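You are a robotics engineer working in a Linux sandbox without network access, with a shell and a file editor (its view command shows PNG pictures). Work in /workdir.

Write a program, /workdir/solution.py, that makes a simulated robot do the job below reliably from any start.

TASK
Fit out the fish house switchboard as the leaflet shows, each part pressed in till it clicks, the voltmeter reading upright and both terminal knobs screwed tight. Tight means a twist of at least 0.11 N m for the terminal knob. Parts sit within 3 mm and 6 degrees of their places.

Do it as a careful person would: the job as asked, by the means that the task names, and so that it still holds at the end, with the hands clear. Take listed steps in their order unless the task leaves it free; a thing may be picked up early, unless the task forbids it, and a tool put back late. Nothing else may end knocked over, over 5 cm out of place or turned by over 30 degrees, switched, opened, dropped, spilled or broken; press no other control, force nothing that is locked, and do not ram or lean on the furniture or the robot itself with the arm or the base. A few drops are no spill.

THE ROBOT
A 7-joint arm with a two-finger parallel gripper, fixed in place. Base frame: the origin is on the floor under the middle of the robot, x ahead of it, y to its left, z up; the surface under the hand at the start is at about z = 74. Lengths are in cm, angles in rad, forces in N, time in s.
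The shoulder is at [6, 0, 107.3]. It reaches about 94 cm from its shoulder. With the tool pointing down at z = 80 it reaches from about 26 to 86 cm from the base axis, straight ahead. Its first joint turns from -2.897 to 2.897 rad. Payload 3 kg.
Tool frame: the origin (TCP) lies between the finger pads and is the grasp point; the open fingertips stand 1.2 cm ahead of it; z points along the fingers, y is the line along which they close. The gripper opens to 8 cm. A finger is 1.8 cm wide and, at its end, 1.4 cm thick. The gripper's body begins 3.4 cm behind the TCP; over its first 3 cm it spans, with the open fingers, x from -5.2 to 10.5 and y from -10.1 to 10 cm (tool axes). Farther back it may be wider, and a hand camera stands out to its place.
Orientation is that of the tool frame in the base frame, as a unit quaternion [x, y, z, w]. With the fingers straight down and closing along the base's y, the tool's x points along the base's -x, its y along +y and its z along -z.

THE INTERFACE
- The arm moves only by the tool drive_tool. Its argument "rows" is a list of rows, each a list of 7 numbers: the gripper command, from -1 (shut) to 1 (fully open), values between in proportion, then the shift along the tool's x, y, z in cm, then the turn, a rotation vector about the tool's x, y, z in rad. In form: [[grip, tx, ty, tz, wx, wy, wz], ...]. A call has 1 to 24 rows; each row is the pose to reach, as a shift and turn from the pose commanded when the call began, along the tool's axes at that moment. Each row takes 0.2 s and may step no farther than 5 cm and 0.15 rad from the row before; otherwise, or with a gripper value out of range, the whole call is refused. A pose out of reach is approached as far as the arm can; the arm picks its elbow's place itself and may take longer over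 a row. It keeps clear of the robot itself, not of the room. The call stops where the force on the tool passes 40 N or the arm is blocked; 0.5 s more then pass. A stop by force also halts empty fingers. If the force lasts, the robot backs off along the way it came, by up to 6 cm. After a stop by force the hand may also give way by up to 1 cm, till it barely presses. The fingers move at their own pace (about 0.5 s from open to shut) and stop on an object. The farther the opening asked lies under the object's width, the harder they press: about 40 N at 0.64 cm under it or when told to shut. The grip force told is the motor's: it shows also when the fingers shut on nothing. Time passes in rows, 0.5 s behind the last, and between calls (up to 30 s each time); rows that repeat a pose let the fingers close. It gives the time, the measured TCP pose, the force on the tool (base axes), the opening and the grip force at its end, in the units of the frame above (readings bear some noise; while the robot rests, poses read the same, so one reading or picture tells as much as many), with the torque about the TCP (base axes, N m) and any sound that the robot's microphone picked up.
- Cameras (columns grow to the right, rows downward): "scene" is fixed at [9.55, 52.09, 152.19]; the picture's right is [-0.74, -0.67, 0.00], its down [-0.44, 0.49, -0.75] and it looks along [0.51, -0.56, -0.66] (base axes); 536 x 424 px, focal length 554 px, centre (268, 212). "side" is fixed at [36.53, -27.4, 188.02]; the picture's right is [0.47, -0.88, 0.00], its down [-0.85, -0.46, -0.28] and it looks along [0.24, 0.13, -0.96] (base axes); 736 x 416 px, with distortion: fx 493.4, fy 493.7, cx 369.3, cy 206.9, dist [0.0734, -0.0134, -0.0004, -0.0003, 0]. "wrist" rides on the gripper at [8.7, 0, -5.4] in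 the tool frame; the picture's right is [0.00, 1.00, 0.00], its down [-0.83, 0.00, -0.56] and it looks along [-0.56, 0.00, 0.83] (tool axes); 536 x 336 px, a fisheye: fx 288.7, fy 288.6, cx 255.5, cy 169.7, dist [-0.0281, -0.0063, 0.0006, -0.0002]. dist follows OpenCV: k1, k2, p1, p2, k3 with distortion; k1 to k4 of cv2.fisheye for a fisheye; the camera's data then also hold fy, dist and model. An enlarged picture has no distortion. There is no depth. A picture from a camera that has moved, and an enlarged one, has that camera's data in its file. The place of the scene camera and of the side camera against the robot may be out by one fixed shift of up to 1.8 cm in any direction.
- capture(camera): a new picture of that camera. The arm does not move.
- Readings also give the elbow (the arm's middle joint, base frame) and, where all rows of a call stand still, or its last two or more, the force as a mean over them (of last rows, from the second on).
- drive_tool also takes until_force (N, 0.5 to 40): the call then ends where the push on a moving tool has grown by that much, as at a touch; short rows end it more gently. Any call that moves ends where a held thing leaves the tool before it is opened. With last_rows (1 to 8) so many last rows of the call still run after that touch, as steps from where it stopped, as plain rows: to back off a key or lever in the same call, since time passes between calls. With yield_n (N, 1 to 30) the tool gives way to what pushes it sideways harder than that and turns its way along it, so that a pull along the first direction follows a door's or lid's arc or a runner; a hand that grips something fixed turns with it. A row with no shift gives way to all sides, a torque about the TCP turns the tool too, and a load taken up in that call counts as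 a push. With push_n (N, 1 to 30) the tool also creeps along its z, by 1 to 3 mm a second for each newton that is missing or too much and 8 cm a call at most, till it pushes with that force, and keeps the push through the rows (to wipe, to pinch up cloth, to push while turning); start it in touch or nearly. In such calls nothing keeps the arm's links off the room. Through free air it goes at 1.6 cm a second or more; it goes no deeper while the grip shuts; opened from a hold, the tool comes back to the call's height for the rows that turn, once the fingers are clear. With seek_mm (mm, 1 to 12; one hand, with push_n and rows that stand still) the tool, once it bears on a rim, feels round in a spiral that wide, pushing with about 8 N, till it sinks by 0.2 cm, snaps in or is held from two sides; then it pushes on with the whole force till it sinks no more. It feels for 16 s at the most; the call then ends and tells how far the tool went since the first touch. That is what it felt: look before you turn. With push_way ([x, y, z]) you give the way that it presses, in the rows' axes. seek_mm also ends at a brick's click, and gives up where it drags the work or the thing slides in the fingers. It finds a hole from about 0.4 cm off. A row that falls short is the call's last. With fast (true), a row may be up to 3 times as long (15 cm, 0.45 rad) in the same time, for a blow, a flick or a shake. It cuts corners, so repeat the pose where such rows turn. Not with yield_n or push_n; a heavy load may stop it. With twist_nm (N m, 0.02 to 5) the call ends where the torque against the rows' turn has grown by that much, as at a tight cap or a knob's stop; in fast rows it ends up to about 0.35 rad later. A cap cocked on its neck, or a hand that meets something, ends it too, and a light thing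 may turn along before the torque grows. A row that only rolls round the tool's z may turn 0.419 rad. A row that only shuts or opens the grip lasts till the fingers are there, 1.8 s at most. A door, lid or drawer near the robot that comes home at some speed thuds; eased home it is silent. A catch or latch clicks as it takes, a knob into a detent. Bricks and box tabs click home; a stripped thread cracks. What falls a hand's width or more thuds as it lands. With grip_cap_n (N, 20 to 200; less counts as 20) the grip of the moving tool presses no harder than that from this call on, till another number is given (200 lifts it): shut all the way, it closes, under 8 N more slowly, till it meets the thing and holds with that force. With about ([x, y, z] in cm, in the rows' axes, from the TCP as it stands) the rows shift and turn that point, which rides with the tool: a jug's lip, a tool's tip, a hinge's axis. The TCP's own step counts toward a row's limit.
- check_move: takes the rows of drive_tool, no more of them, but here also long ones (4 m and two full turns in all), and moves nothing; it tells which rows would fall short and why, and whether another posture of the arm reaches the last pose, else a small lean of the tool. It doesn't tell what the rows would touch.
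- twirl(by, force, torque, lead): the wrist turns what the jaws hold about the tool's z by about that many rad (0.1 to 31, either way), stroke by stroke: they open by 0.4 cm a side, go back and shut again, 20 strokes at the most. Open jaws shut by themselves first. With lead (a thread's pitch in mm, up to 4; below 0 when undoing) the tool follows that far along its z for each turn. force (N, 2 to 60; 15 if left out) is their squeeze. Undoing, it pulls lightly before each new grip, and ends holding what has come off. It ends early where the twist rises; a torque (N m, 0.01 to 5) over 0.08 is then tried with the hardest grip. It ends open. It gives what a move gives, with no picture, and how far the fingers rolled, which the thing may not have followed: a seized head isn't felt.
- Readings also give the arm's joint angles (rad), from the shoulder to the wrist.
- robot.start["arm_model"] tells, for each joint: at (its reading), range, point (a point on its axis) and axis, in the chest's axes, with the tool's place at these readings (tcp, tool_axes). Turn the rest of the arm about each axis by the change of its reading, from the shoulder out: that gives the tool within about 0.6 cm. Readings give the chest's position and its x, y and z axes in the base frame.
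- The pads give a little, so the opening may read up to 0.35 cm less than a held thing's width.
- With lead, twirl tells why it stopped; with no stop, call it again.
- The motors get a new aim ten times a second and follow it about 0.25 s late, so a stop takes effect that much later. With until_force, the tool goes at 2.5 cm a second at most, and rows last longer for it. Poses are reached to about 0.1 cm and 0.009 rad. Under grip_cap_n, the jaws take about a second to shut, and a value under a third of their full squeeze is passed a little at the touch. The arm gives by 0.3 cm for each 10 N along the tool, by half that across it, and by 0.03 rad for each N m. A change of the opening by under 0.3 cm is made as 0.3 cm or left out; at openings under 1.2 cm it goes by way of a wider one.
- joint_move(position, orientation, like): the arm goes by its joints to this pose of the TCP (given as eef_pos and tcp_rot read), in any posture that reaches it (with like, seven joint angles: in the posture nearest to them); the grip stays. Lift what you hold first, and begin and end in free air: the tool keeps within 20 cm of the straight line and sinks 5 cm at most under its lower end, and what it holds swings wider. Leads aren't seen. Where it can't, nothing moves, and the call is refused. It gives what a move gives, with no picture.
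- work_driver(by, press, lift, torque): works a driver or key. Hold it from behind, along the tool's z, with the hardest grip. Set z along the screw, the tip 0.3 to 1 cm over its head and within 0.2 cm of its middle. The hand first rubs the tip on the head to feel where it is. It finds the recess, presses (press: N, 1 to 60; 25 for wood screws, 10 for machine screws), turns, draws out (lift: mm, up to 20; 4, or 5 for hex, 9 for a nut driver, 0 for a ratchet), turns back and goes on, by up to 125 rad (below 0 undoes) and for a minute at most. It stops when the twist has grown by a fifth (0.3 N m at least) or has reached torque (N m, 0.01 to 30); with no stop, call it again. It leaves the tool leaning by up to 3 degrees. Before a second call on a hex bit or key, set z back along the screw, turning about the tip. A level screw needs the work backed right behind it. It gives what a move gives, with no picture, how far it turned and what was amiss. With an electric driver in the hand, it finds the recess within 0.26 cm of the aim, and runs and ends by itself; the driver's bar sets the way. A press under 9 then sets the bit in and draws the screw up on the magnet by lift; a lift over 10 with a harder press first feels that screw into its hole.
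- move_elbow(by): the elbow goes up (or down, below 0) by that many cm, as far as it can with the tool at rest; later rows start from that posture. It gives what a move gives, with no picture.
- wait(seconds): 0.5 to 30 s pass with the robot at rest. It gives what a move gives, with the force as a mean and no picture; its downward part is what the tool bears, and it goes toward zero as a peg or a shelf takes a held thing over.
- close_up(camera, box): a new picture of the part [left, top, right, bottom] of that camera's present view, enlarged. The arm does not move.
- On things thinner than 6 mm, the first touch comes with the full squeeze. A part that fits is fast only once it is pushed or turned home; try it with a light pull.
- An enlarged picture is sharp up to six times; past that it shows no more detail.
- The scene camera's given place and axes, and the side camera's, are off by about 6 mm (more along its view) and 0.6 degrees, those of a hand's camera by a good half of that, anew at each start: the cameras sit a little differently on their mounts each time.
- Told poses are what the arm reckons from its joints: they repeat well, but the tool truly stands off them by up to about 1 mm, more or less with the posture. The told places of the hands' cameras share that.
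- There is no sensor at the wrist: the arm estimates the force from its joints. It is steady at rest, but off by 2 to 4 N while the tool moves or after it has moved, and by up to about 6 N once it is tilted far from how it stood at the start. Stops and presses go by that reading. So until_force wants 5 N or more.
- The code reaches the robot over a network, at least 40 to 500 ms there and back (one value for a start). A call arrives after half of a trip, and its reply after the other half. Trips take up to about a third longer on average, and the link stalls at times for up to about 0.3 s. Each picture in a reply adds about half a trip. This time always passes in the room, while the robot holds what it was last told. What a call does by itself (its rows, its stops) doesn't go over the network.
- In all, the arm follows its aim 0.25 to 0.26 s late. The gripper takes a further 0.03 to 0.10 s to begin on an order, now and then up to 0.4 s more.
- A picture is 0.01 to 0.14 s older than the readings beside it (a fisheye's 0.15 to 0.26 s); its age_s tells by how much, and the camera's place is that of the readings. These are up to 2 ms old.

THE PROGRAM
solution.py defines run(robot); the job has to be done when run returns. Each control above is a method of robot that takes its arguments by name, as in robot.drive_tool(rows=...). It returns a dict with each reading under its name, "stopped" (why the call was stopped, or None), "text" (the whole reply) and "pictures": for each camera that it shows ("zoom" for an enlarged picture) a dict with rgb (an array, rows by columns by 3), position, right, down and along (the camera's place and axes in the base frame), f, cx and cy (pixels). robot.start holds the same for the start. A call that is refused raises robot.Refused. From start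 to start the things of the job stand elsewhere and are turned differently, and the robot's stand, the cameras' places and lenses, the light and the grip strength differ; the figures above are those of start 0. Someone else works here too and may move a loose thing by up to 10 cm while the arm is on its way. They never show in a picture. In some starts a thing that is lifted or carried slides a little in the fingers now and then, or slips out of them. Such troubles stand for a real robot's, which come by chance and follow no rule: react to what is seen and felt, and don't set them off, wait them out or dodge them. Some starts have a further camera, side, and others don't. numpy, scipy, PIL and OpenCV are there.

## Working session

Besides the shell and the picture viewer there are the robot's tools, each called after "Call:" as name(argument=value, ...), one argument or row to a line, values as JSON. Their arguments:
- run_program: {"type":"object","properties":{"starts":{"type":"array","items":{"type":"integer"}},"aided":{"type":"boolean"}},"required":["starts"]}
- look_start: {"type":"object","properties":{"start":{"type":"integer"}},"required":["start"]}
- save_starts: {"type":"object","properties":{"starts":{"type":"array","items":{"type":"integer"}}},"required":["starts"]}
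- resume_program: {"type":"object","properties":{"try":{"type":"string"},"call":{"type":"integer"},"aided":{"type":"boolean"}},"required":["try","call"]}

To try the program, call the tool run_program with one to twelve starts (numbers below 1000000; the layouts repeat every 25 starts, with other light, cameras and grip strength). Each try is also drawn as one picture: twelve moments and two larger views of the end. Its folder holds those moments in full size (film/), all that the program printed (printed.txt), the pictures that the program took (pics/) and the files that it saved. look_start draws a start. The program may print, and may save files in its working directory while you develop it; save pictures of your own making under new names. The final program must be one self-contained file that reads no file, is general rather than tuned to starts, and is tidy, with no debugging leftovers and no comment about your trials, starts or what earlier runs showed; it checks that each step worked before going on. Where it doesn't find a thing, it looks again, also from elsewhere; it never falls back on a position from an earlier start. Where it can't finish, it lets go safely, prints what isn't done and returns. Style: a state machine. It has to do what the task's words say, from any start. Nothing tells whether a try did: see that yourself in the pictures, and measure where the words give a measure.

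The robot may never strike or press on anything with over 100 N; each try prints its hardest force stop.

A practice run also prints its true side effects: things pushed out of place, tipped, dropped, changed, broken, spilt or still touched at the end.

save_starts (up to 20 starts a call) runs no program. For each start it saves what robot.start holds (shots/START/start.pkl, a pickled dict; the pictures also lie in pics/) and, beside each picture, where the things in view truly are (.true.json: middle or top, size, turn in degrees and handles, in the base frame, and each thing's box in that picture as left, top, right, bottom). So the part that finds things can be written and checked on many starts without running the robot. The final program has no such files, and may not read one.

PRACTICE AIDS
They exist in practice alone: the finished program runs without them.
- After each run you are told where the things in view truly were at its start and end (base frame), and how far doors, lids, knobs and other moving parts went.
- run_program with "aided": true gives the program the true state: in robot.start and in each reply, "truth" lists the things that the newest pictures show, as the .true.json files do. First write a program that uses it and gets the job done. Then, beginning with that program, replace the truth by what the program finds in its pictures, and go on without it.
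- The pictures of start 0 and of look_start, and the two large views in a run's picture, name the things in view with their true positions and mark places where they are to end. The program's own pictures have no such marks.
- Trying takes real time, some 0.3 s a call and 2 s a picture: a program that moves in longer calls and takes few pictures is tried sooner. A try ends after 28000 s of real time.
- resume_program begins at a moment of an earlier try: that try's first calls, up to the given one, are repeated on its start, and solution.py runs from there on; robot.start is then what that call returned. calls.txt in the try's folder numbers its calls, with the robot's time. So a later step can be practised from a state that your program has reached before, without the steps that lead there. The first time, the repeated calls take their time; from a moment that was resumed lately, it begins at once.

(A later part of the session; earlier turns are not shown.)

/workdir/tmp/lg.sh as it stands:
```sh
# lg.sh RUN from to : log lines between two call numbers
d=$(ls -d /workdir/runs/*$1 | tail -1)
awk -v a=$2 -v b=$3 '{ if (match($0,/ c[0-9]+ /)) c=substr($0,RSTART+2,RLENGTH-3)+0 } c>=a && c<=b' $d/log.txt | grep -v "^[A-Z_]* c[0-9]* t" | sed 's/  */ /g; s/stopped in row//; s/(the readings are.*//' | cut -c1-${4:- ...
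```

```bash
cd /workdir; cat src/j_job.py
```

```text
# ---------------------------------------------------------------- the job

BENCH_HEIGHT = 74.0
FIRST_VIEW, FIRST_BEARINGS = leaning((37, 0, BENCH_HEIGHT + 32), 180, 10), (0, -40, 40, -20, 20)
CALIBRATION_VIEWS = ((-14, 180, 50), (14, 180, 0), (14, 90, 0), (-14, 90, 50))
JOURNEYS_A_STEP, SEARCHES_A_STEP = 24, 3
TOUCH = 10.0
THREAD_PITCH, LEAST_TURN, KNOB_TWIST, LAST_TWIST = 1.0, 20.0, 0.17, 0.35
SLOT_OFFSETS = [(0, y) for y in (0, 0.07, -0.07, 0.14, -0.14, 0.22, -0.22)] + [
    (x, y) for y in (0, 0.09, -0.09) for x in (0.12, -0.12)] + [(0, 0.31), (0, -0.31)]
SEAT_OFFSETS = [(0, 0)] + [tuple(r * turn(Z, yaw)[:2, 0]) for r in (0.16, 0.32) for yaw in (0, 180, 90, 270, 45, 225, 135, 315)]


class State(Enum):
    FIND_BOARD = auto()
    CALIBRATE = auto()
    SURVEY = auto()
    CHOOSE = auto()
    APPROACH = auto()
    GRASP = auto()
    CARRY = auto()
    SET_DOWN = auto()
    STAND_IN_RACK = auto()
    ALIGN = auto()
    INSERT = auto()
    PRESS = auto()
    PRESS_ON_TOP = auto()
    SCREW = auto()
    CHECK = auto()
    PUT_BACK = auto()
    RECOVER = auto()
    FINISH = auto()
    DONE = auto()


class Job:
    """The state machine. Each state has a method of its name, which returns the next state."""

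    def __init__(self, robot):
        self.robot, self.hand = robot, Hand(robot)
        self.room = self.pilot = self.planner = self.scout = None
        self.bearings = list(FIRST_BEARINGS)
        self.transfer = self.held = self.seated = None
        self.journeys = self.searches = 0
        self.is_fast = False

    def run(self, state=State.FIND_BOARD):
        while state is not State.DONE:
            try:
                state = getattr(self, state.name.lower())()
            except self.robot.Refused:
                state = State.DONE if state is State.FINISH else State.RECOVER
        for kind, _ in STEPS[len(self.room.fitted) if self.room else 0:]:
            print("Not fitted:", kind.name)

    @property
    def kind(self):
        return self.transfer.part.kind

    @property
    def load(self):
        return Blocks(moved(self.kind.hull, self.held), LONGEST_SLIDE / 3)

    def holding(self):
        return self.held is not None and self.hand.opening > 0.2

    def travel(self, goals):
        """Goes to the first of the poses to which there is a way, and tells whether the hand arrived."""
        hand, world, load = self.hand, self.room.obstacles(), None if self.held is None else self.load
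        shunned = self.room.holes() if load and self.kind.family in ("fuse", "knob") else None
        for goal in goals[:4]:
            stops = self.pilot.route(goal, world, load, shunned)
            if stops:
                up, over = stops[0][0], stops[-1][0]
                return ((up[2, 3] <= hand.aim[2, 3] or hand.glide_to(up))
                        and all(hand.swing_to(*stop) for stop in stops[1:])
                        and (over[2, 3] <= goal[2, 3] or hand.glide_to(goal)))
        return False

    def let_go(self, opening):
        """Takes the push off the part, opens the jaws and rises clear."""
        hand = self.hand
        hand.ease()
        hand.set_jaws(opening)
        self.held = None
        hand.move(raised(hand.aim, self.kind.top + 1.5))

    # ---- getting to know the room

    def find_board(self):
        hand = self.hand
        if not self.bearings:
            return State.FINISH
        aloft = pose(hand.arm.shoulder * (1, 1, 0)) @ turn(Z, self.bearings.pop(0)) @ FIRST_VIEW
        hand.swing_to(aloft, hand.arm.solve(aloft)[0][0])
        view = hand.look()
        hand.lens.seating, hand.lens.gains = np.eye(4), bench_balance(view.raw)
        board = find_board(view, BENCH_HEIGHT)
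        if board is None:
            return State.FIND_BOARD
        self.room = Room(board)
        self.pilot, self.scout = Pilot(hand, self.room), Scout(hand, self.room)
        self.planner = Planner(self.pilot)
        return State.CALIBRATE

    def calibrate(self):
        hand, room, views = self.hand, self.room, []
        for x, facing, tilt in CALIBRATION_VIEWS:
            target = apply(room.board, (x, 0, 0))
            if self.travel(self.pilot.viewpoints(target, 24, facing, [tilt])):
                views.append(hand.look(apply(room.board, (x / 2, 0, 0)), 17))
        if len(views) < 3 or min(calibrate(hand.lens, room, views, reach, 0.5) for reach in (1.2, 0.3)) < 0.7:
            self.room = None
            return State.FIND_BOARD
        hand.lens.gains = np.median([bench_balance(view.raw) for view in views], 0)
        self.scout.plan_search(NEAR_SPOTS, 36)
        return State.SURVEY

    def survey(self):
        scout = self.scout
        lead = scout.next_lead()
        if lead is None:
            if scout.knows_all() or self.searches >= SEARCHES_A_STEP:
                return State.CHOOSE
            self.searches += 1
            scout.plan_search(ALL_SPOTS, 24 + 4 * self.searches, board_too=True)
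            return State.SURVEY
        self.hand.command_jaws(FULL_OPENING)
        if self.travel(self.pilot.viewpoints(*lead, facing=180 if self.room.leaflet is None else None)):
            scout.take_stock(lead[0])
        return State.SURVEY

    # ---- taking a part

    def choose(self):
        room = self.room
        if len(room.fitted) == len(STEPS) or self.journeys >= JOURNEYS_A_STEP or room.rack is None:
            return State.FINISH
        kind, seat = STEPS[len(room.fitted)]
        self.journeys += 1
        self.transfer = self.planner.next_journey([part for part in room.loose if part.kind is kind], room.board @ seat)
        if self.transfer:
            return State.APPROACH
        if self.searches >= SEARCHES_A_STEP:
            return State.FINISH
        room.loose.clear()
        self.searches += 1
        self.scout.plan_search(NEAR_SPOTS, 32)
        return State.SURVEY

    def approach(self):
        """Hovers over the part and makes sure that it is still as the plan has it."""
        transfer = self.transfer
        planned, grasp = transfer.part, transfer.grasp
        self.hand.command_jaws(grasp.opening)
        if not self.travel(self.pilot.hover(grasp.tool[None])):
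            return self.shun_grasp()
        part = self.scout.look_again(planned)
        if part is None:
            self.scout.look_round(planned.middle)
            return State.SURVEY
        change = part.pose @ inverse(planned.pose)
        if (part.kind is not planned.kind or np.linalg.norm(part.middle - planned.middle) > 0.6
                or np.linalg.norm(as_six(change)[3:]) > 0.1):
            return State.CHOOSE
        transfer.part, grasp.tool = part, change @ grasp.tool
        return State.GRASP

    def grasp(self):
        hand, part, grasp = self.hand, self.transfer.part, self.transfer.grasp
        feels_floor = FINGER_BLOCKS.lowest(grasp.tool[None])[0] < part.floor + 0.1
        if not hand.glide_to(self.pilot.hover(grasp.tool[None])[0]):
            return self.shun_grasp()
        touched = not hand.glide_to(raised(grasp.tool, 0.25 * feels_floor), 1.0, until_force=TOUCH)
        if feels_floor and not touched:
            touched = hand.feel_down(grasp.tool[2, 3] - 0.65, 0.45)
        miss = hand.pose[:3, 3] - grasp.tool[:3, 3]
        if np.linalg.norm(miss[:2]) > 0.3 or abs(miss[2]) > 0.25:
            return self.shun_grasp()
        floor_error = miss[2] * feels_floor
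        if touched:
            hand.move(raised(grasp.tool, miss[2] + (0.02 if feels_floor else 0.1)))
        hand.set_jaws(0)
        if hand.opening < 0.25 or (grasp.width and not -0.4 < hand.opening - grasp.width < 0.15):
            hand.set_jaws(grasp.opening)
            return self.shun_grasp()
        self.held = centred(inverse(hand.pose) @ raised(part.pose, floor_error), part.kind, grasp.width)
        self.room.loose.remove(part)
        return State.CARRY

    def shun_grasp(self):
        """Backs off from a grasp that didn't work out, and has its surroundings looked at anew."""
        self.planner.failed.append(self.transfer.grasp.tool)
        self.hand.move(self.pilot.hover(self.hand.aim[None])[0])
        if self.transfer.part in self.room.loose:
            self.room.loose.remove(self.transfer.part)
        self.scout.look_round(self.transfer.part.middle)
        return State.SURVEY

    def carry(self):
        hand, transfer = self.hand, self.transfer
        hand.move(self.pilot.hover(hand.aim[None], self.load)[0])
        tool = transfer.goal @ inverse(self.held)
        over = (self.pilot.hover(tool[None], self.load)[0] if transfer.onto == "bench"
                else raised(tool, self.kind.entry + LONGEST_SLIDE))
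        arrived = self.holding() and self.travel([over])
        if not self.holding():
            return State.RECOVER
        if not arrived:
            return State.PUT_BACK
        return {"bench": State.SET_DOWN, "rack": State.STAND_IN_RACK, "board": State.ALIGN}[transfer.onto]

    # ---- putting it down

    def set_down(self):
        hand, transfer = self.hand, self.transfer
        tool = transfer.goal @ inverse(self.held)
        if not hand.move(raised(tool, 0.3), 1.0, until_force=TOUCH):
            hand.feel_down(tool[2, 3] - 0.9, 0.55)
        if not self.holding():
            return State.RECOVER
        if hand.pose[2, 3] > tool[2, 3] + LONGEST_SLIDE:
            self.planner.taken.append(transfer.goal[:3, 3])
            return State.PUT_BACK
        self.let_go(transfer.grasp.opening)
        part = Part(self.kind, transfer.goal)
        self.planner.tried.append(part.middle)
        if part.is_at_rest:
            self.room.loose.append(part)
        else:
            self.scout.look_round(part.middle)
        return State.SURVEY if self.scout.leads else State.CHOOSE

    def put_back(self):
        """Picks a free spot of the bench for a part that can't go where it was meant to."""
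        self.journeys += 1
        self.hand.move(self.pilot.hover(self.hand.aim[None], self.load)[0])
        transfer = self.planner.putting_back(self.transfer, self.held)
        if transfer is None or self.journeys > JOURNEYS_A_STEP + 3:
            return State.RECOVER
        self.transfer = transfer
        return State.CARRY

    def lower(self, tool, offset):
        """Lowers the part, a little off a tool pose, till something bears it. Tells how far over that pose it stays."""
        hand, kind = self.hand, self.kind
        trial = pose(self.transfer.goal[:3, :2] @ offset) @ tool
        clear = raised(trial, kind.entry + 0.3)
        rising = [raised(hand.aim, max(0, clear[2, 3] - hand.aim[2, 3]))]
        hand.drive(rising + [clear] * 2 + straight(clear, raised(trial, kind.entry - 0.5), 0.2))
        if self.holding() and hand.pose[2, 3] - tool[2, 3] < kind.entry - 0.06:
            hand.sink(tool[2, 3] + kind.catch + 0.08)
        return hand.pose[2, 3] - tool[2, 3]

    def probe(self, tool, offsets):
        """Tries one offset after another, and tells whether the part sank in instead of bearing on a rim.

        A part that stays only a little over its catch counts as sunk in where it stays clearly higher beside that spot.
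        """
        kind, heights = self.kind, {}
        for offset in offsets:
            heights[offset] = self.lower(tool, offset)
            if not self.holding():
                return False
            if heights[offset] < kind.entry - min(0.7, (kind.entry - kind.catch) / 2):
                return True
            best = min(heights, key=heights.get)
            if self.transfer.onto == "board" and heights[best] < min(max(heights.values()) - 0.11, kind.catch + 0.25):
                if best == offset or self.lower(tool, best) < heights[best] + 0.05:
                    return self.holding()
                del heights[best]
        return False

    def stand_in_rack(self):
        """Makes sure that the fuse hasn't slid and that the rack hasn't moved, and sets the fuse into its slot."""
        slot = self.transfer.goal[:3, 3]
        view = self.hand.look(slot, 7)
        held, support = seen_in_hand(view, self.kind, self.held)
        if support > 0.6 and np.linalg.norm((held - self.held)[:3, 3]) > 0.3:
            self.held = held
        _, fit = refine(RACK, [view], self.room.rack, on_a_level(0.5, 3), 0.4,
                        blockers=lambda _: moved(self.kind.solids, view.tool @ self.held))
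        if fit.support < 0.35 or not self.probe(self.transfer.goal @ inverse(self.held), SLOT_OFFSETS):
            self.scout.look_round(slot)
            return State.PUT_BACK if self.holding() else State.RECOVER
        self.let_go(self.transfer.grasp.opening)
        self.room.loose.append(Part(self.kind, self.transfer.goal))
        return State.CHOOSE

    # ---- fitting it

    def align(self):
        """Measures, in one picture, how the part sits in the jaws and where its seat is."""
        hand, kind, transfer = self.hand, self.kind, self.transfer
        view = hand.look(apply(hand.aim @ self.held, (0, 0, -0.5 - kind.depth / 2)), kind.radius + 2)
        held, support = seen_in_hand(view, kind, self.held)
        if support > 0.5:
            self.held = held
        elif kind.family not in ("fuse", "cover"):
            return State.PUT_BACK
        if np.linalg.norm((self.held - transfer.held)[:3, 3]) > 0.5:
            return State.PUT_BACK
        in_the_way = moved(kind.solids, view.tool @ self.held) + [s for part in self.room.fitted for s in part.hull]
        spot = apply(inverse(self.room.board), transfer.goal[:3, 3])
        board, fit = refine(BOARD, [view], self.room.board, [0.07, 0.07, 0.04, 0.001, 0.001, 0.002], 0.15,
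                            middle=spot, blockers=lambda _: in_the_way)
        goal = board @ inverse(self.room.board) @ transfer.goal if fit.support > 0.5 else transfer.goal
        self.seated = goal @ inverse(self.held)
        if self.pilot.hand_gaps(raised(self.seated, 0.45)[None], hand.opening, self.room.obstacles())[0] < 0.05:
            return State.PUT_BACK
        return State.INSERT

    def insert(self):
        self.hand.clicked = False
        if not self.probe(self.seated, SEAT_OFFSETS):
            return State.PUT_BACK if self.holding() else State.RECOVER
        return State.SCREW if self.kind.family == "knob" else State.PRESS

    def press(self):
        self.is_fast = self.hand.press()
        self.let_go(self.transfer.grasp.width + RELEASE)
        return State.CHECK if self.is_fast else State.PRESS_ON_TOP

    def press_on_top(self):
        """Presses with the shut fingertips, which bear more than a grip does."""
        hand, goal = self.hand, self.transfer.goal
        touching = pose(apply(goal, (self.kind.top + TIP) * Z), hand.aim[:3, :3])
        hand.move(raised(touching, self.kind.entry + 1))
        hand.set_jaws(0)
        hand.feel_down(touching[2, 3] - 0.5, 0.5)
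        self.is_fast = hand.press()
        hand.move(raised(touching, self.kind.entry + 1))
        return State.CHECK

    def screw(self):
        """Turns the knob till the twist stays high, and gives it a last firm turn. One that binds early is undone."""
        hand, turned = self.hand, 0.0
        hand.move(raised(hand.aim, hand.pose[2, 3] - hand.aim[2, 3] - 0.15))
        self.is_fast = False
        for _ in range(7):
            rolled, binds = hand.twirl(25, KNOB_TWIST, THREAD_PITCH)
            turned += rolled
            if binds and rolled < 4:
                self.is_fast = turned > LEAST_TURN
                break
        if self.is_fast:
            hand.tighten(32, LAST_TWIST)
        else:
            hand.twirl(-min(turned + 3, 25), LAST_TWIST, THREAD_PITCH)
        self.let_go(self.transfer.grasp.opening)
        return State.CHECK

    def check(self):
        """Counts a part as fitted only if it clicked or went tight. Any other is taken up again."""
        if self.is_fast:
            self.room.fitted.append(Part(self.kind, self.transfer.goal))
            self.journeys = self.searches = 0
            self.planner.failed.clear()
            self.planner.tried.clear()
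        else:
            self.room.loose.append(Part(self.kind, raised(self.transfer.goal, self.kind.catch)))
        return State.CHOOSE

    # ---- when things go wrong, and at the end

    def recover(self):
        """Lays down what the hand may hold, and has the part looked for round the hand."""
        hand = self.hand
        self.journeys += 1
        if self.room is None:
            return State.FIND_BOARD
        hand.aim = hand.pose
        if self.holding():
            hand.move(raised(hand.aim, self.room.bench - self.load.lowest(hand.aim[None])[0] - 0.5), 0.5, until_force=TOUCH)
            self.let_go(self.transfer.grasp.opening)
        self.held = None
        self.scout.look_round(hand.pose[:3, 3])
        return State.SURVEY if self.journeys < JOURNEYS_A_STEP else State.FINISH

    def finish(self):
        self.hand.command_jaws(FULL_OPENING)
        if self.room:
            self.travel(self.pilot.viewpoints(self.room.on_bench(0, -16), 36))
        return State.DONE


def run(robot):
    Job(robot).run()
```

```bash
cd /workdir; cat src/e_hand.py src/i_scout.py
```

```text
# ---------------------------------------------------------------- the hand

ROW_SHIFT, ROW_TURN, ROWS_A_CALL = 4.5, 0.13, 24
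SIDE_GIVE = 0.016

# A press goes by these depths under the touch and steps for a row. The last one is brisk, to outrun the force stop.
PRESSES = [(0.6, 0.3), (1.0, 0.3), (1.35, 0.3), (1.7, 0.3), (2.0, 0.3), (2.9, 1.0)]
WRIST_PICTURE, WRIST_CENTRE, WRIST_F = (536, 336), np.array([255.5, 169.7]), 288.7


def straight(start, end, step=ROW_SHIFT):
    """Evenly spaced poses from just after the start up to the end."""
    shift = end[:3, 3] - start[:3, 3]
    spin = Rotation.from_matrix(end[:3, :3] @ start[:3, :3].T).as_rotvec()
    count = max(1, int(np.ceil(max(np.linalg.norm(shift) / step, np.linalg.norm(spin) / ROW_TURN))))
    shares = np.arange(1, count + 1)[:, None] / count
    return list(poses_from(start[:3, 3] + shares * shift, Rotation.from_rotvec(shares * spin).as_matrix() @ start[:3, :3]))


class Hand:
    """The robot's controls in terms of poses, with its newest readings."""

    def __init__(self, robot):
        self.robot, self.arm, self.lens = robot, Kinematics(robot.start), Lens()
        self.asked, self.clicked = FULL_OPENING, False
        self.note(robot.start)
        self.aim = self.pose

    def note(self, reply):
        self.reply = reply
        self.pose = pose(reply["eef_pos"], Rotation.from_quat(reply["tcp_rot"]).as_matrix())
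        self.joints, self.force = np.array(reply["joint angles"]), np.array(reply["ft_force"])
        self.opening = reply["gripper_width"]
        self.clicked |= "snap" in str(reply.get("heard"))
        self.steady = False
        return reply["stopped"]

    def drive(self, path, **options):
        """Goes through the poses, a row for each, and tells why it was stopped, if it was."""
        path = list(path)
        while path:
            sixes = [as_six(inverse(self.aim) @ target) for target in path[:ROWS_A_CALL]]
            steps = np.linalg.norm(np.diff(sixes, axis=0)[:, 3:], axis=1)
            count = 1 + np.argmax(np.r_[steps > 0.148, True])
            rows = [[2 * self.asked / FULL_OPENING - 1, *six.tolist()] for six in sixes[:count]]
            if self.note(self.robot.drive_tool(rows=rows, **options)):
                self.aim = self.pose
                return self.reply["stopped"]
            self.aim, path = path[count - 1], path[count:]
        return None

    def move(self, target, step=ROW_SHIFT, **options):
        return self.drive(straight(self.aim, target, step), **options)

    def arrived(self):
        miss = as_six(inverse(self.aim) @ self.pose)
        if self.reply["stopped"] or np.linalg.norm(miss[:3]) > 0.4 or np.linalg.norm(miss[3:]) > 0.025:
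            self.aim = self.pose
            return False
        return True

    def glide_to(self, target, step=ROW_SHIFT, **options):
        """Goes straight through free air, and tells whether it got there."""
        self.move(target, step, **options)
        return self.arrived()

    def swing_to(self, target, joints, splits=2):
        """Goes by the joints through free air, in parts if the whole is refused, and tells whether it got there."""
        if self.asked > 0 and abs(self.asked - self.opening) > 0.4:
            self.drive([self.aim])
        try:
            self.note(self.robot.joint_move(position=target[:3, 3].tolist(), like=joints.tolist(),
                                            orientation=Rotation.from_matrix(target[:3, :3]).as_quat().tolist()))
        except self.robot.Refused:
            halfway = (self.joints + joints) / 2
            return (splits > 0 and self.swing_to(self.arm.forward(halfway[None])[0][0], halfway, splits - 1)
                    and self.swing_to(target, joints, splits - 1))
        self.aim = target
        return self.arrived()

    def command_jaws(self, opening):
        """Sets the opening that goes with the coming moves."""
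        self.asked = float(np.clip(opening, 0, FULL_OPENING))

    def set_jaws(self, opening):
        self.command_jaws(opening)
        self.drive([self.aim])

    def feel_down(self, lowest, step):
        """Sinks step by step, down to a height at the most, and tells whether something bears the hand."""
        while self.aim[2, 3] > lowest + 0.01:
            stopped = self.move(raised(self.aim, -min(step, self.aim[2, 3] - lowest)), 0.25)
            if stopped or self.pose[2, 3] - self.aim[2, 3] > 0.14:
                return True
        return False

    def ease(self):
        """Takes off a push."""
        if np.linalg.norm((self.pose - self.aim)[:3, 3]) > 0.08:
            self.move(pose(self.pose[:3, 3], self.aim[:3, :3]))

    def sink(self, lowest):
        """Pushes down lightly, giving way to the sides, as long as the hand sinks and is over a height."""
        before = np.inf
        while lowest < self.pose[2, 3] < before - 0.05:
            before = self.pose[2, 3]
            self.move(pose((*SIDE_GIVE * self.force[:2], before - 0.65 - self.aim[2, 3])) @ self.aim, 0.3)

    def press(self):
        """Presses down harder and harder, giving way to the sides, and tells whether something clicked."""
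        touching, slant = pose(self.pose[:3, 3], self.aim[:3, :3]), np.zeros(2)
        for depth, step in PRESSES:
            for _ in range(3):
                if self.clicked:
                    return True
                height = touching[2, 3]
                if not self.move(pose((*slant * depth, -depth)) @ touching, step):
                    slant += SIDE_GIVE * self.force[:2] / depth
                touching[2, 3] = min(height, self.pose[2, 3])
                if touching[2, 3] > height - 0.2:
                    break
        return self.clicked

    def twirl(self, by, torque, pitch):
        """Turns what the jaws hold along its thread, for some strokes. Tells how far, and whether the twist stopped it."""
        stopped = self.note(self.robot.twirl(by=by, force=15, torque=torque, lead=pitch * float(np.sign(by))))
        self.aim = self.pose
        self.command_jaws(self.opening)
        return abs(self.reply["fingers rolled"]), "torque" in str(stopped)

    def tighten(self, degrees, torque):
        """Reaches back with open jaws, shuts them hard and turns slowly, up to a twist."""
        start = self.aim
        self.move(start @ turn(Z, -degrees))
        self.set_jaws(0)
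        self.drive([start @ turn(Z, back) for back in np.linspace(-degrees, 0, 15)], twist_nm=torque)

    def look(self, point=None, half=None):
        """An enlarged wrist picture: of all that lies ahead, or of so many cm round a point."""
        if not self.steady:
            self.note(self.robot.wait(seconds=0.5))
            self.steady = True
        frame = [55, 0, 456, 320]
        if point is not None:
            ahead = apply(inverse(self.pose @ CAMERA_MOUNT @ self.lens.seating), point)
            middle = WRIST_CENTRE + WRIST_F * unit(ahead[:2]) * np.radians(angle_between(ahead, Z))
            size = np.clip(WRIST_F * np.arctan(half / np.linalg.norm(ahead)), 25, 160)
            middle = np.clip(middle, (size, 12), np.subtract(WRIST_PICTURE, (size, 12)))
            sizes = np.array([size, min(size, middle[1], WRIST_PICTURE[1] - middle[1])])
            frame = [int(edge) for edge in (*(middle - sizes), *(middle + sizes))]
        return View(self.robot.close_up(camera="wrist", box=frame)["pictures"]["zoom"], self.lens, self.opening)




# ---------------------------------------------------------------- keeping track of the parts

NEAR_SPOTS = [(0, 12), (33, 10), (33, -20), (0, -20), (-33, -20), (-33, 10)]
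ALL_SPOTS = [(x * side, y) for y, side in ((15, 1), (-7, -1), (-27, 1)) for x in (-44, -22, 0, 22, 44)]
BOARD_SPOTS = [(x, y) for y in (-4.5, 4.5) for x in (-10, 0, 10)]


class Reason(Enum):
    """Why a point is worth a look."""
    SEARCH = auto()
    PATCH = auto()
    DOUBT = auto()


class Scout:
    """Keeps what is known of the room in step with what the camera sees."""

    def __init__(self, hand, room):
        self.hand, self.room = hand, room
        self.leads, self.dismissed, self.rack_support = [], [], 0.0

    def wanted(self):
        return Counter(kind for kind, _ in STEPS[len(self.room.fitted):])

    def missing(self):
        return self.wanted() - Counter(part.kind for part in self.room.loose)

    def knows_all(self):
        return not self.missing() and self.room.leaflet is not None and self.room.rack is not None

    def solids_near(self, point, but=None):
        known = self.room.fixtures() + [solid for part in self.room.loose if part is not but for solid in part.hull]
        return [solid for solid in known if not solid.is_print and np.linalg.norm(solid.middle - point) < solid.radius + 9]

    def next_lead(self):
        """The next point that is worth a look, and from how far; or None."""
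        while self.leads:
            point, distance, reason = self.leads.pop(0)
            known = [part.middle for part in self.room.loose] + self.dismissed
            is_new = reason is not Reason.PATCH or all(np.linalg.norm((point - other)[:2]) > 3 for other in known)
            if reason is Reason.DOUBT or (is_new and not self.knows_all()):
                return point, distance
        return None

    def plan_search(self, spots, distance, board_too=False):
        self.dismissed = []
        self.leads += [(self.room.on_bench(*spot), distance, Reason.SEARCH) for spot in spots]
        self.leads += [(apply(self.room.board, (*spot, 0)), 22, Reason.SEARCH) for spot in BOARD_SPOTS * board_too]

    def look_round(self, point):
        """Puts the surroundings of a point first among the leads, on the bench and on the board."""
        self.dismissed = []
        on_top = [apply(self.room.board, (*spot, 0)) for spot in BOARD_SPOTS]
        on_top = sorted((np.linalg.norm((spot - point)[:2]), i) for i, spot in enumerate(on_top))
        self.leads[:0] = [(np.r_[point[:2], self.room.bench], 30, Reason.DOUBT)] + [
            (apply(self.room.board, (*BOARD_SPOTS[i], 0)), 22, Reason.SEARCH) for distance, i in on_top if distance < 12]

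    def measure_rack(self, guess):
        """Looks closely at a guess, and tells whether the rack is there. Of poses that agree, the surest is kept."""
        room = self.room
        others = [solid for solid in self.solids_near(guess[:3, 3]) if solid.paint != "timber"]
        view = self.hand.look(guess[:3, 3], 9)
        rack, fit = refine(RACK, [view], guess, on_a_level(0.5, 3), 0.4, blockers=lambda _: others)
        has_moved = room.rack is None or np.abs((rack - room.rack) / (0.06, 0.06, 1, 0.5)).max() > 1
        if fit.support > (0.6 if has_moved else self.rack_support):
            room.rack, self.rack_support = rack, fit.support
        return fit.support > 0.6

    def find_fixtures(self, view):
        room = self.room
        if room.leaflet is None:
            room.leaflet = find_leaflet(view, room)
        if room.rack is None or (in_plain_view(view, room.rack[:3, 3], RACK_SIZE[0] / 2) and not self.measure_rack(room.rack)):
            guess = find_rack(view, room)
            if guess is not None:
                self.measure_rack(guess)

    def take_stock(self, point):
        """Forgets the parts that have gone from a wide picture, and takes a close look at each new patch in it."""
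        room, view = self.room, self.hand.look()
        self.find_fixtures(view)
        looked, foreign = foreign_pixels(view, room)
        for part in list(room.loose):
            shadow = view.shadow_of(part.solids)
            if shadow.any() and looked[shadow].mean() > 0.9 and foreign[shadow].mean() < 0.12:
                room.loose.remove(part)
        tried = []
        while self.missing():
            known = view.shadow_of(solid for part in room.loose for solid in part.solids)
            patches = [(middle, radius) for middle, radius
                       in blobs(view, foreign & ~ndimage.binary_dilation(known, iterations=4), room.bench + 1)
                       if radius < 9 and all(np.linalg.norm(middle - other) > 1 for other in tried)
                       and sum(np.linalg.norm(middle - other) < 2 for other in self.dismissed) < 2]
            if not patches:
                break
            middle, radius = patches[0]
            tried.append(middle)
            if not in_plain_view(view, middle, radius):
                self.leads.append((middle, 28, Reason.PATCH))
            elif not self.identify(self.hand.look(middle, max(3, radius + 1.5)), middle, 0.7 * radius, self.wanted()):
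                self.dismissed.append(middle)
        if self.missing() and room.is_over_board(point):
            self.identify(self.hand.look(point, 8), point, 6, self.missing())

    def identify(self, view, middle, reach, kinds):
        part = recognise(view, self.room, middle, max(reach, 1.5), kinds, self.solids_near(middle))
        if part is None or any(np.linalg.norm(part.middle - other.middle) < 1 for other in self.room.loose):
            return None
        self.room.loose.append(part)
        return part

    def look_again(self, part):
        """Takes a close look at a part's place, and returns the part that is there now, or None."""
        view = self.hand.look(part.middle, part.kind.radius + 1.5)
        spread = [0.1, 0.1, 0.02, 0.05, 0.05, 0.05] if self.room.is_in_slot(part) else on_a_level(0.3, 10)
        found, support = settle(view, part.kind, part.pose, spread, 0.3, self.solids_near(part.middle, part))
        self.room.loose.remove(part)
        if support < SURE:
            return self.identify(view, part.middle, 1.5, self.wanted())
        alike = [found @ turn(Z, yaw) for yaw in range(0, 360, part.kind.repeat or 360)]
        self.room.loose.append(Part(part.kind, max(alike, key=lambda other: other[:3, 0] @ part.pose[:3, 0])))
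        return self.room.loose[-1]
```

```bash
cd /workdir; cat exp/drop.py; sh tmp/lg.sh 036_start50 80 135 230
```

```text
# ---- practice only: open the jaws somewhere on the way, to exercise the recovery
DROP=0.4; DROPPED=set(); RNG=[None]
_carry=Job.carry
def carry(j):
    hand,t=j.hand,j.transfer; key=len(j.room.fitted)+SKIPPED[0]; rng=RNG[0]
    if key in DROPPED or rng.random()>DROP: return _carry(j)
    hand.move(j.pilot.hover(hand.aim[None],j.load)[0])
    if not j.holding(): return _carry(j)
    tool=t.goal@inverse(j.held)
    over=j.pilot.hover(tool[None],j.load)[0] if t.onto=='bench' else raised(tool,j.kind.entry+LONGEST_SLIDE)
    stops=j.pilot.route(over,j.room.obstacles(),j.load,j.room.holes() if j.kind.family in('fuse','knob') else None)
    if not stops: return _carry(j)
    DROPPED.add(key)
    if stops[0][0][2,3]>hand.aim[2,3]: hand.glide_to(stops[0][0])
    n=rng.integers(len(stops)-1)
    if n: hand.swing_to(*stops[1])
    a,b=stops[n][1],stops[n+1][1]; f=rng.uniform(0.02,0.8); q=a+f*(b-a); T=hand.arm.forward(np.array([q,b]))[0]
    hand.swing_to(T[0],q)
    d=T[1][:3,3]-T[0][:3,3]; d=unit(d)*min(np.linalg.norm(d),9)/3
    rows=[[g,*as_six(inverse(hand.aim)@pose(k*d)@hand.aim).tolist()] for k,g in((1,-1),(2,-1),(3,rng.choice([0.3,1.0]) if j.kind.family in('fuse','knob') else 1.0))]
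    hand.note(j.robot.drive_tool(rows=rows)); hand.aim=hand.pose; hand.command_jaws(8); hand.set_jaws(8); j.held=None
    log('  DROP c%d'%DEV['calls'],j.kind.name,hand.pose[:3,3],'board',apply(inverse(j.room.board),hand.pose[:3,3]),hand.reply.get('heard','')); TRAIL.append('D%d'%DEV['calls'])
    return State.RECOVER
Job.carry=carry
SKIPPED=[0]
_run=Job.run
def jrun(j,state=State.FIND_BOARD):
    RNG[0]=np.random.default_rng(int(abs(j.hand.joints@[1e5,2e5,3e5,4e5,5e5,6e5,7e5]))+int(j.robot.start['pictures']['wrist']['rgb'].sum()))
    while True:
        _run(j,state)
        if j.room is None or len(j.room.fitted)>=len(STEPS) or SKIPPED[0]>=3: break
        TRAIL[:]=[t for t in TRAIL if t not in('NF','.')]+['SKIP:'+STEPS[len(j.room.fitted)][0].name]
        del STEPS[len(j.room.fitted)]; SKIPPED[0]+=1; j.journeys=j.searches=0; j.scout.leads=[]; state=State.CHOOSE
Job.run=jrun
 c80 t109 rows 1 at [ 70.19 -18.75 81.19] err [0.02 0.04 0.15] 0.3 F [-1.8 0.8 5.1] w 1.88 
 c81 twirl [ 70.28 -18.79 81.15] (17.628, False) {'ft_torque': [0.02, 0.06, -0.02], 'fingers rolled': 17.628, 'strokes': 7}
 c82 twirl [ 70.29 -18.87 81.2 ] (18.85, False) {'ft_torque': [0.04, 0.14, -0.1], 'fingers rolled': 18.85, 'strokes': 7}
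 c83 twirl [ 70.18 -18.82 81.26] (3.229, True) {'ft_torque': [-0.08, 0.15, -0.1], 'fingers rolled': 3.229, 'strokes': 5}
 c84 t282 rows 5 at [ 70.22 -18.77 81.28] err [0.04 0.05 0.02] 0.1 F [-1.1 0.9 -0.6] w 3.07 
 c85 t283 rows 1 at [ 70.18 -18.84 81.25] err [ 0. -0.02 -0.01] 0.2 F [ 0.5 -0.4 -0.7] w 1.84 
 c86 t285 rows 15 at [ 70.18 -18.85 81.25] err [ 0. -0.03 -0.01] 29.9 F [ 0.9 1.2 -1. ] w 1.84 STOP  4: the torque grew by the amount asked; the commanded pose is now the measured one
 c87 t286 rows 1 at [ 70.18 -18.85 81.25] err [0. 0. 0.] 0.1 F [ 1. 1.4 -0.9] w 3.34 
 c88 t287 rows 1 at [ 70.21 -18.82 84.55] err [0.03 0.03 0.01] 0.1 F [-0.7 0.6 -1. ] w 3.34 
 >> 1 black knob [ 62.2 -34.45 74.76] sl0 y-6 -> board [ 70.24 -23.82 78.88] tilt -0 width 2.0
 c89 t288 swing at [ 62.09 -34.57 80.25] err [-0.11 -0.12 -0.01] q [-0.6 0.7 0. 1.8 0. 0.7 -1.2] dq 0.01 w 3.34 
 c91 look v40 [ 62.2 -34.45 74.76] 2.842022727080283
 look_again black knob [ 62.2 -34.45 74.76] sl0 y-6 -> black knob [ 62.15 -34.4 74.75] sl0 y-7 0.85
 c92 t291 rows 1 at [ 62.15 -34.41 80.25] err [ 0. -0.01 -0.01] 0.2 F [-1.3 1.4 -0.5] w 3.34 
 c93 t294 rows 5u at [ 62.14 -34.41 75.52] err [-0.01 -0.01 -0.04] 0.2 F [0. 0.9 2. ] w 3.34 
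 c94 t295 rows 1 at [ 62.14 -34.41 75.53] err [-0.01 -0.01 -0.03] 0.2 F [0. 0.7 2. ] w 1.87 
 c95 t296 rows 2 at [ 62.1 -34.39 81.38] err [-0.05 0.01 -0.03] 0.2 F [-0.2 0.1 -0.6] w 1.87 
 c96 t297 rows 1 at [ 62.13 -34.37 83.34] err [-0.02 0.03 -0.07] 0.2 F [-0.4 1. -0.2] w 1.87 
 c97 t298 swing at [ 70.28 -23.77 83.44] err [ 0.05 0.05 -0.02] q [-0.4 0.7 0. 1.7 -0. 0.8 -1.1] dq 0.01 w 1.87 
 c99 look v41 [ 70.24 -23.82 81.28] 3.342022727080283
 in hand [-0.02 0.01 0. ] [-0.01 0.04 -0.04] 1.00
 board fit [-0.04 0. -0.02] 0.01 0.89 len 22 [ 63.98 -12.03 78.04]
 c100 t302 rows 7 at [ 70.2 -23.8 81.15] err [0.01 0.04 0.21] 0.2 F [-2.1 1. 4.5] w 1.87 
 probe -> True [0.01 0.04 0.61]
 c101 t303 rows 1 at [ 70.2 -23.8 81.15] err [0.01 0.04 0.15] 0.4 F [-1.9 1. 4.4] w 1.87 
 c102 twirl [ 70.26 -23.78 81.16] (19.024, False) {'ft_torque': [-0.12, -0.01, -0.15], 'fingers rolled': 19.024, 'strokes': 7}
 c103 twirl [ 70.25 -23.73 81.27] (18.012, True) {'ft_torque': [0.01, 0.02, -0.12], 'fingers rolled': 18.012, 'strokes': 9}
 c104 twirl [ 70.24 -23.79 81.37] (7.54, True) {'ft_torque': [-0.04, 0.06, -0.14], 'fingers rolled': 7.54, 'strokes': 8}
 c105 twirl [ 70.3 -23.83 81.69] (13.736, True) {'ft_torque': [0.03, -0.14, -0.03], 'fingers rolled': 13.736, 'strokes': 7}
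 c106 twirl [ 70.26 -23.83 81.74] (10.105, True) {'ft_torque': [-0.11, 0.09, -0.12], 'fingers rolled': 10.105, 'strokes': 8}
 c107 twirl [ 70.22 -23.8 82.02] (5.515, False) {'ft_torque': [-0.01, -0.01, -0.07], 'fingers rolled': 5.515, 'strokes': 6}
 c108 twirl [ 70.24 -23.81 82.02] (0.0, False) {'ft_torque': [-0.02, -0.01, -0.07], 'fingers rolled': 0.0, 'strokes': 0}
 c109 twirl [ 70.24 -23.81 82.02] (0.0, False) {'ft_torque': [-0.02, -0.02, -0.07], 'fingers rolled': 0.0, 'strokes': 0}
 c110 t722 rows 1 at [ 70.24 -23.81 82.02] err [0. 0. 0.] 0.0 F [-1.1 1. -0.4] w 3.3 
 c111 t723 rows 1 at [ 70.28 -23.86 85.31] err [ 0.04 -0.05 0. ] 0.0 F [-0.8 1.1 -2. ] w 3.3 
 >> 1 black knob [ 70.24 -23.82 80.36] sl0 y0 -> board [ 70.24 -23.82 78.88] tilt 0 width 2.0
 c112 t725 swing at [ 70.2 -23.8 83.62] err [-0.04 0.02 -0.04] q [-0.4 0.7 0. 1.7 -0. 0.8 -1.1] dq 0.00 w 3.3 
 c114 look v42 [ 70.24 -23.82 80.36] 2.842022727080283
 recognise at [ 70.24 -23.82 80.36] -> None
 look_again black knob [ 70.24 -23.82 80.36] sl0 y0 -> None 0.21
 c115 t729 rows 1 at [ 70.22 -23.8 83.64] err [-0.02 0.02 -0.02] 0.1 F [-0.2 1.3 -0.2] w 7.96 
 c116 t731 swing at [ 74.58 -20.2 95.42] err [-0.02 0. -0.06] q [-0.2 0.8 -0. 1.1 -0.3 1.5 -0.8] dq 0.01 w 7.96 
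 c118 look v43
 c119 look v44 [ 86.6 -37.22 74.86] 3
 recognise at [ 86.6 -37.22 74.86] -> None
 c120 t735 swing at [ 72.82 -18.26 91.69] err [-0.03 0.06 -0.01] q [-0.2 0.8 0. 1.3 -0.3 1.4 -0.8] dq 0.00 w 7.96 
 c122 look v45
 c123 look v46 [ 68.53 -22.02 78.08] 8
 recognise at [ 68.53 -22.02 78.08] -> None
 c124 t739 swing at [ 64. -18.58 91.68] err [-0.04 -0.02 -0.01] q [-0.2 0.5 -0. 1.7 -0.3 1.2 -0.7] dq 0.01 w 7.96 
 c126 look v47
 c127 look v48 [ 59.53 -22.03 78.08] 8
 recognise at [ 59.53 -22.03 78.08] -> None
 c128 t744 swing at [72.24 -7.87 91.78] err [-0. -0.15 0.1 ] q [-0. 0.7 0. 1.4 -0.3 1.3 -0.8] dq 0.01 w 7.96 
 c130 look v49
 c131 look v50 [ 68.52 -12.02 78.07] 8
 recognise at [ 68.52 -12.02 78.07] -> None
 c132 t749 swing at [ 64. -37.11 94.47] err [ 0.07 0.09 -0.01] q [-0.5 0.7 -0. 1.3 -0.3 1.4 -0.8] dq 0.01 w 7.96 
 c134 look v51
 c135 look v52 [ 54.98 -39.02 75.64] 9
 rack fit [ 0.04 -0. -0.02] 0.01 0.94 len 65 [ 55.02 -39.02 75.62]
```

```bash
cd /workdir; for d in runs/03[4-6]_start*; do echo "$d: $(awk '/twirl/{ match($0,/\[[^]]*\]/); p=substr($0,RSTART+1,RLENGTH-2); n=split(p,a," "); match($0,/\([-0-9.]*, [TF]/); s=substr($0,RSTART+1,RLENGTH-1); match($0,/strokes.: [0-9]+/); k=substr($0,RSTART+10,RLENGTH-10); split(s,b,","); printf "%.1f%s/%s@%.2f ", b[1], substr(b[2],2,1),k, a[3]; t=1; next } /rows 15 / && t { match($0,/\] [0-9.]+ F/); printf "|%s%s ; ", substr($0,RSTART+2,RLENGTH-4), ($0~/STOP/?"S":"-"); t=0 } />>/ && t {printf "LOOSE ; "; t=0}' $d/log.txt)"; done
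```

```text
runs/034_start11: 
runs/034_start12: 
runs/034_start14: 21.1F/7@80.90 16.4T/8@80.64 0.0T/2@80.63 |29.0S ; 19.5F/7@80.88 18.0T/8@80.57 0.0T/2@80.58 |19.8S ; 
runs/034_start16: 18.2F/7@81.17 18.9F/7@81.00 0.5T/2@80.97 |25.6S ; 19.2F/7@81.24 18.9F/7@81.08 3.2T/4@81.05 |27.0S ; 
runs/034_start19: 
runs/034_start20: 
runs/034_start23: 
runs/034_start4: 20.6F/7@80.91 16.7T/8@80.73 0.0T/2@80.73 |29.6S ; 18.3F/7@80.92 18.9F/7@80.68 0.2T/2@80.67 |23.3S ; 
runs/034_start7: 19.9F/7@80.89 17.6T/8@80.49 0.0T/2@80.49 |28.7S ; 18.3F/7@80.81 18.9F/7@80.55 0.4T/2@80.56 |0.5- ; 
runs/034_start9: 
runs/035_start26: 20.9F/7@81.01 16.5T/8@80.72 0.0T/2@80.72 |29.1S ; 
runs/035_start34: 18.2F/7@81.09 18.9F/7@80.74 0.4T/2@80.67 |28.5S ; 19.0F/7@81.11 18.0T/8@80.85 0.0T/2@80.86 |29.9S ; 
runs/035_start36: 18.2F/7@81.15 18.7F/7@80.90 0.7T/2@80.91 |26.5S ; 19.2F/7@81.01 18.0T/8@80.75 0.5T/2@80.78 |30.8S ; 
runs/035_start37: 18.2F/7@81.05 18.9F/7@80.83 0.8T/2@80.86 |20.2S ; 19.7F/7@81.09 17.6T/8@80.91 0.0T/2@80.90 |25.3S ; 
runs/035_start40: 17.8F/7@81.06 18.9F/7@80.70 0.7T/2@80.74 |24.1S ; 19.7F/7@81.04 17.6T/8@80.65 0.0T/2@80.65 |28.3S ; 
runs/035_start42: 18.2F/7@81.01 18.9F/7@80.75 0.6T/2@80.76 |23.3S ; 19.9F/7@81.02 17.4T/8@80.77 0.0T/2@80.76 |30.0S ; 
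runs/035_start43: 18.2F/7@81.05 18.9F/7@80.73 0.4T/2@80.70 |22.5S ; 18.2F/7@81.15 18.9F/7@80.90 0.6T/2@80.85 |24.5S ; 
runs/035_start44: 17.6F/7@80.90 18.9F/7@80.51 1.1T/3@80.41 |0.5- ; 17.6F/7@80.87 18.9F/7@80.53 0.7T/2@80.54 |24.4S ; 
runs/035_start45: 20.6F/7@81.20 17.5T/8@80.86 0.0T/2@80.86 |21.3S ; 18.0F/7@80.93 18.9F/7@80.52 0.6T/2@80.47 |26.9S ; 
runs/035_start47: 20.9F/7@81.01 16.5T/8@80.80 0.0T/2@80.80 |30.4S ; 19.4F/7@81.16 18.0T/8@81.01 0.0T/2@81.01 |30.6S ; 
runs/035_start48: 20.8F/7@80.94 16.9T/8@80.57 0.0T/2@80.58 |27.0S ; 18.9F/7@80.86 18.9F/7@80.36 1.5T/3@80.28 |26.9S ; 
runs/035_start49: 20.8F/7@80.96 16.5T/8@80.69 0.0T/2@80.69 |28.4S ; 18.7F/7@80.90 18.7F/7@80.69 0.2T/2@80.66 |23.9S ; 
runs/036_start50: 17.6F/7@81.15 18.9F/7@81.20 3.2T/5@81.26 |29.9S ; 19.0F/7@81.16 18.0T/9@81.27 7.5T/8@81.37 13.7T/7@81.69 10.1T/8@81.74 5.5F/6@82.02 0.0F/0@82.02 0.0F/0@82.02 LOOSE ; 
runs/036_start51: 17.6F/7@80.85 18.9F/7@80.60 0.7T/2@80.54 |26.4S ; 16.8F/6@81.18 0.0F/0@81.18 0.0F/0@81.18 0.0F/0@81.18 0.0F/0@81.18 0.0F/0@81.18 0.0F/0@81.18 0.0F/0@81.18 LOOSE ; 20.1F/7@81.06 17.6T/8@80.83 0.0T/2@80.83 |27.2S ; 
runs/036_start52: 17.6F/7@81.24 18.9F/7@81.01 0.7T/2@81.00 |22.1S ; 5.2F/3@81.21 0.0F/0@81.21 0.0F/0@81.21 0.0F/0@81.21 0.0F/0@81.21 0.0F/0@81.21 0.0F/0@81.21 0.0F/0@81.21 LOOSE ; 2.8F/2@81.15 0.0F/0@81.15 0.0F/0@81.15 0.0F/0@81.15 0.0F/0@81.15 0.0F/0@81.15 0.0F/0@81.15 0.0F/0@81.15 LOOSE ; 4.5F/2@81.20 0.0F/0@81.19 0.0F/0@81.20 0.0F/0@81.19 0.0F/0@81.20 0.0F/0@81.20 0.0F/0@81.20 0.0F/0@81.20 LOOSE ; 16.9F/6@81.27 18.9F/7@81.20 1.9T/4@81.09 |30.5S ; 
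runs/036_start53: 18.2F/7@81.06 18.9F/7@80.75 0.4T/2@80.72 |21.6S ; 19.0F/7@80.99 18.0T/8@80.70 0.0T/2@80.70 |27.7S ; 
runs/036_start54: 16.9F/6@81.06 18.9F/7@80.82 1.5T/3@80.80 |28.7S ; 18.3F/7@81.12 18.9F/7@80.99 1.8T/4@80.95 |28.2S ; 
runs/036_start55: 19.0F/7@80.96 18.0T/8@80.60 0.0T/2@80.60 |28.1S ; 2.1F/2@81.00 0.0F/0@81.00 0.0F/0@81.00 0.0F/0@81.00 0.0F/0@81.00 0.0F/0@81.00 0.0F/0@81.00 0.0F/0@81.00 LOOSE ; 19.2F/7@80.91 18.0T/8@80.63 0.0T/2@80.63 |28.4S ; 
runs/036_start56: 17.6F/7@81.38 3.1F/2@81.40 0.0F/0@81.40 0.0F/0@81.40 0.0F/0@81.40 0.0F/0@81.40 0.0F/0@81.40 0.0F/0@81.40 LOOSE ; 20.2F/7@81.16 17.1T/8@80.88 0.0T/2@80.89 |29.7S ; 21.1F/8@80.94 16.7T/8@80.84 0.0T/2@80.85 |28.8S ; 
runs/036_start57: 18.2F/7@81.02 18.9F/7@80.74 0.4T/2@80.70 |24.5S ; 18.7F/7@80.98 18.9F/7@80.77 0.0T/2@80.73 |26.0S ; 
runs/036_start58: 18.2F/7@80.94 18.9F/7@80.58 0.4T/2@80.59 |19.4S ; 19.0F/7@81.00 18.0T/8@80.76 0.0T/2@80.77 |29.1S ; 
runs/036_start59: 18.0F/7@80.98 18.9F/7@80.76 0.7T/2@80.73 |0.3- ; 5.9F/3@81.15 0.0F/0@81.15 0.0F/0@81.15 0.0F/0@81.15 0.0F/0@81.15 0.0F/0@81.15 0.0F/0@81.15 0.0F/0@81.15 LOOSE ; 
```

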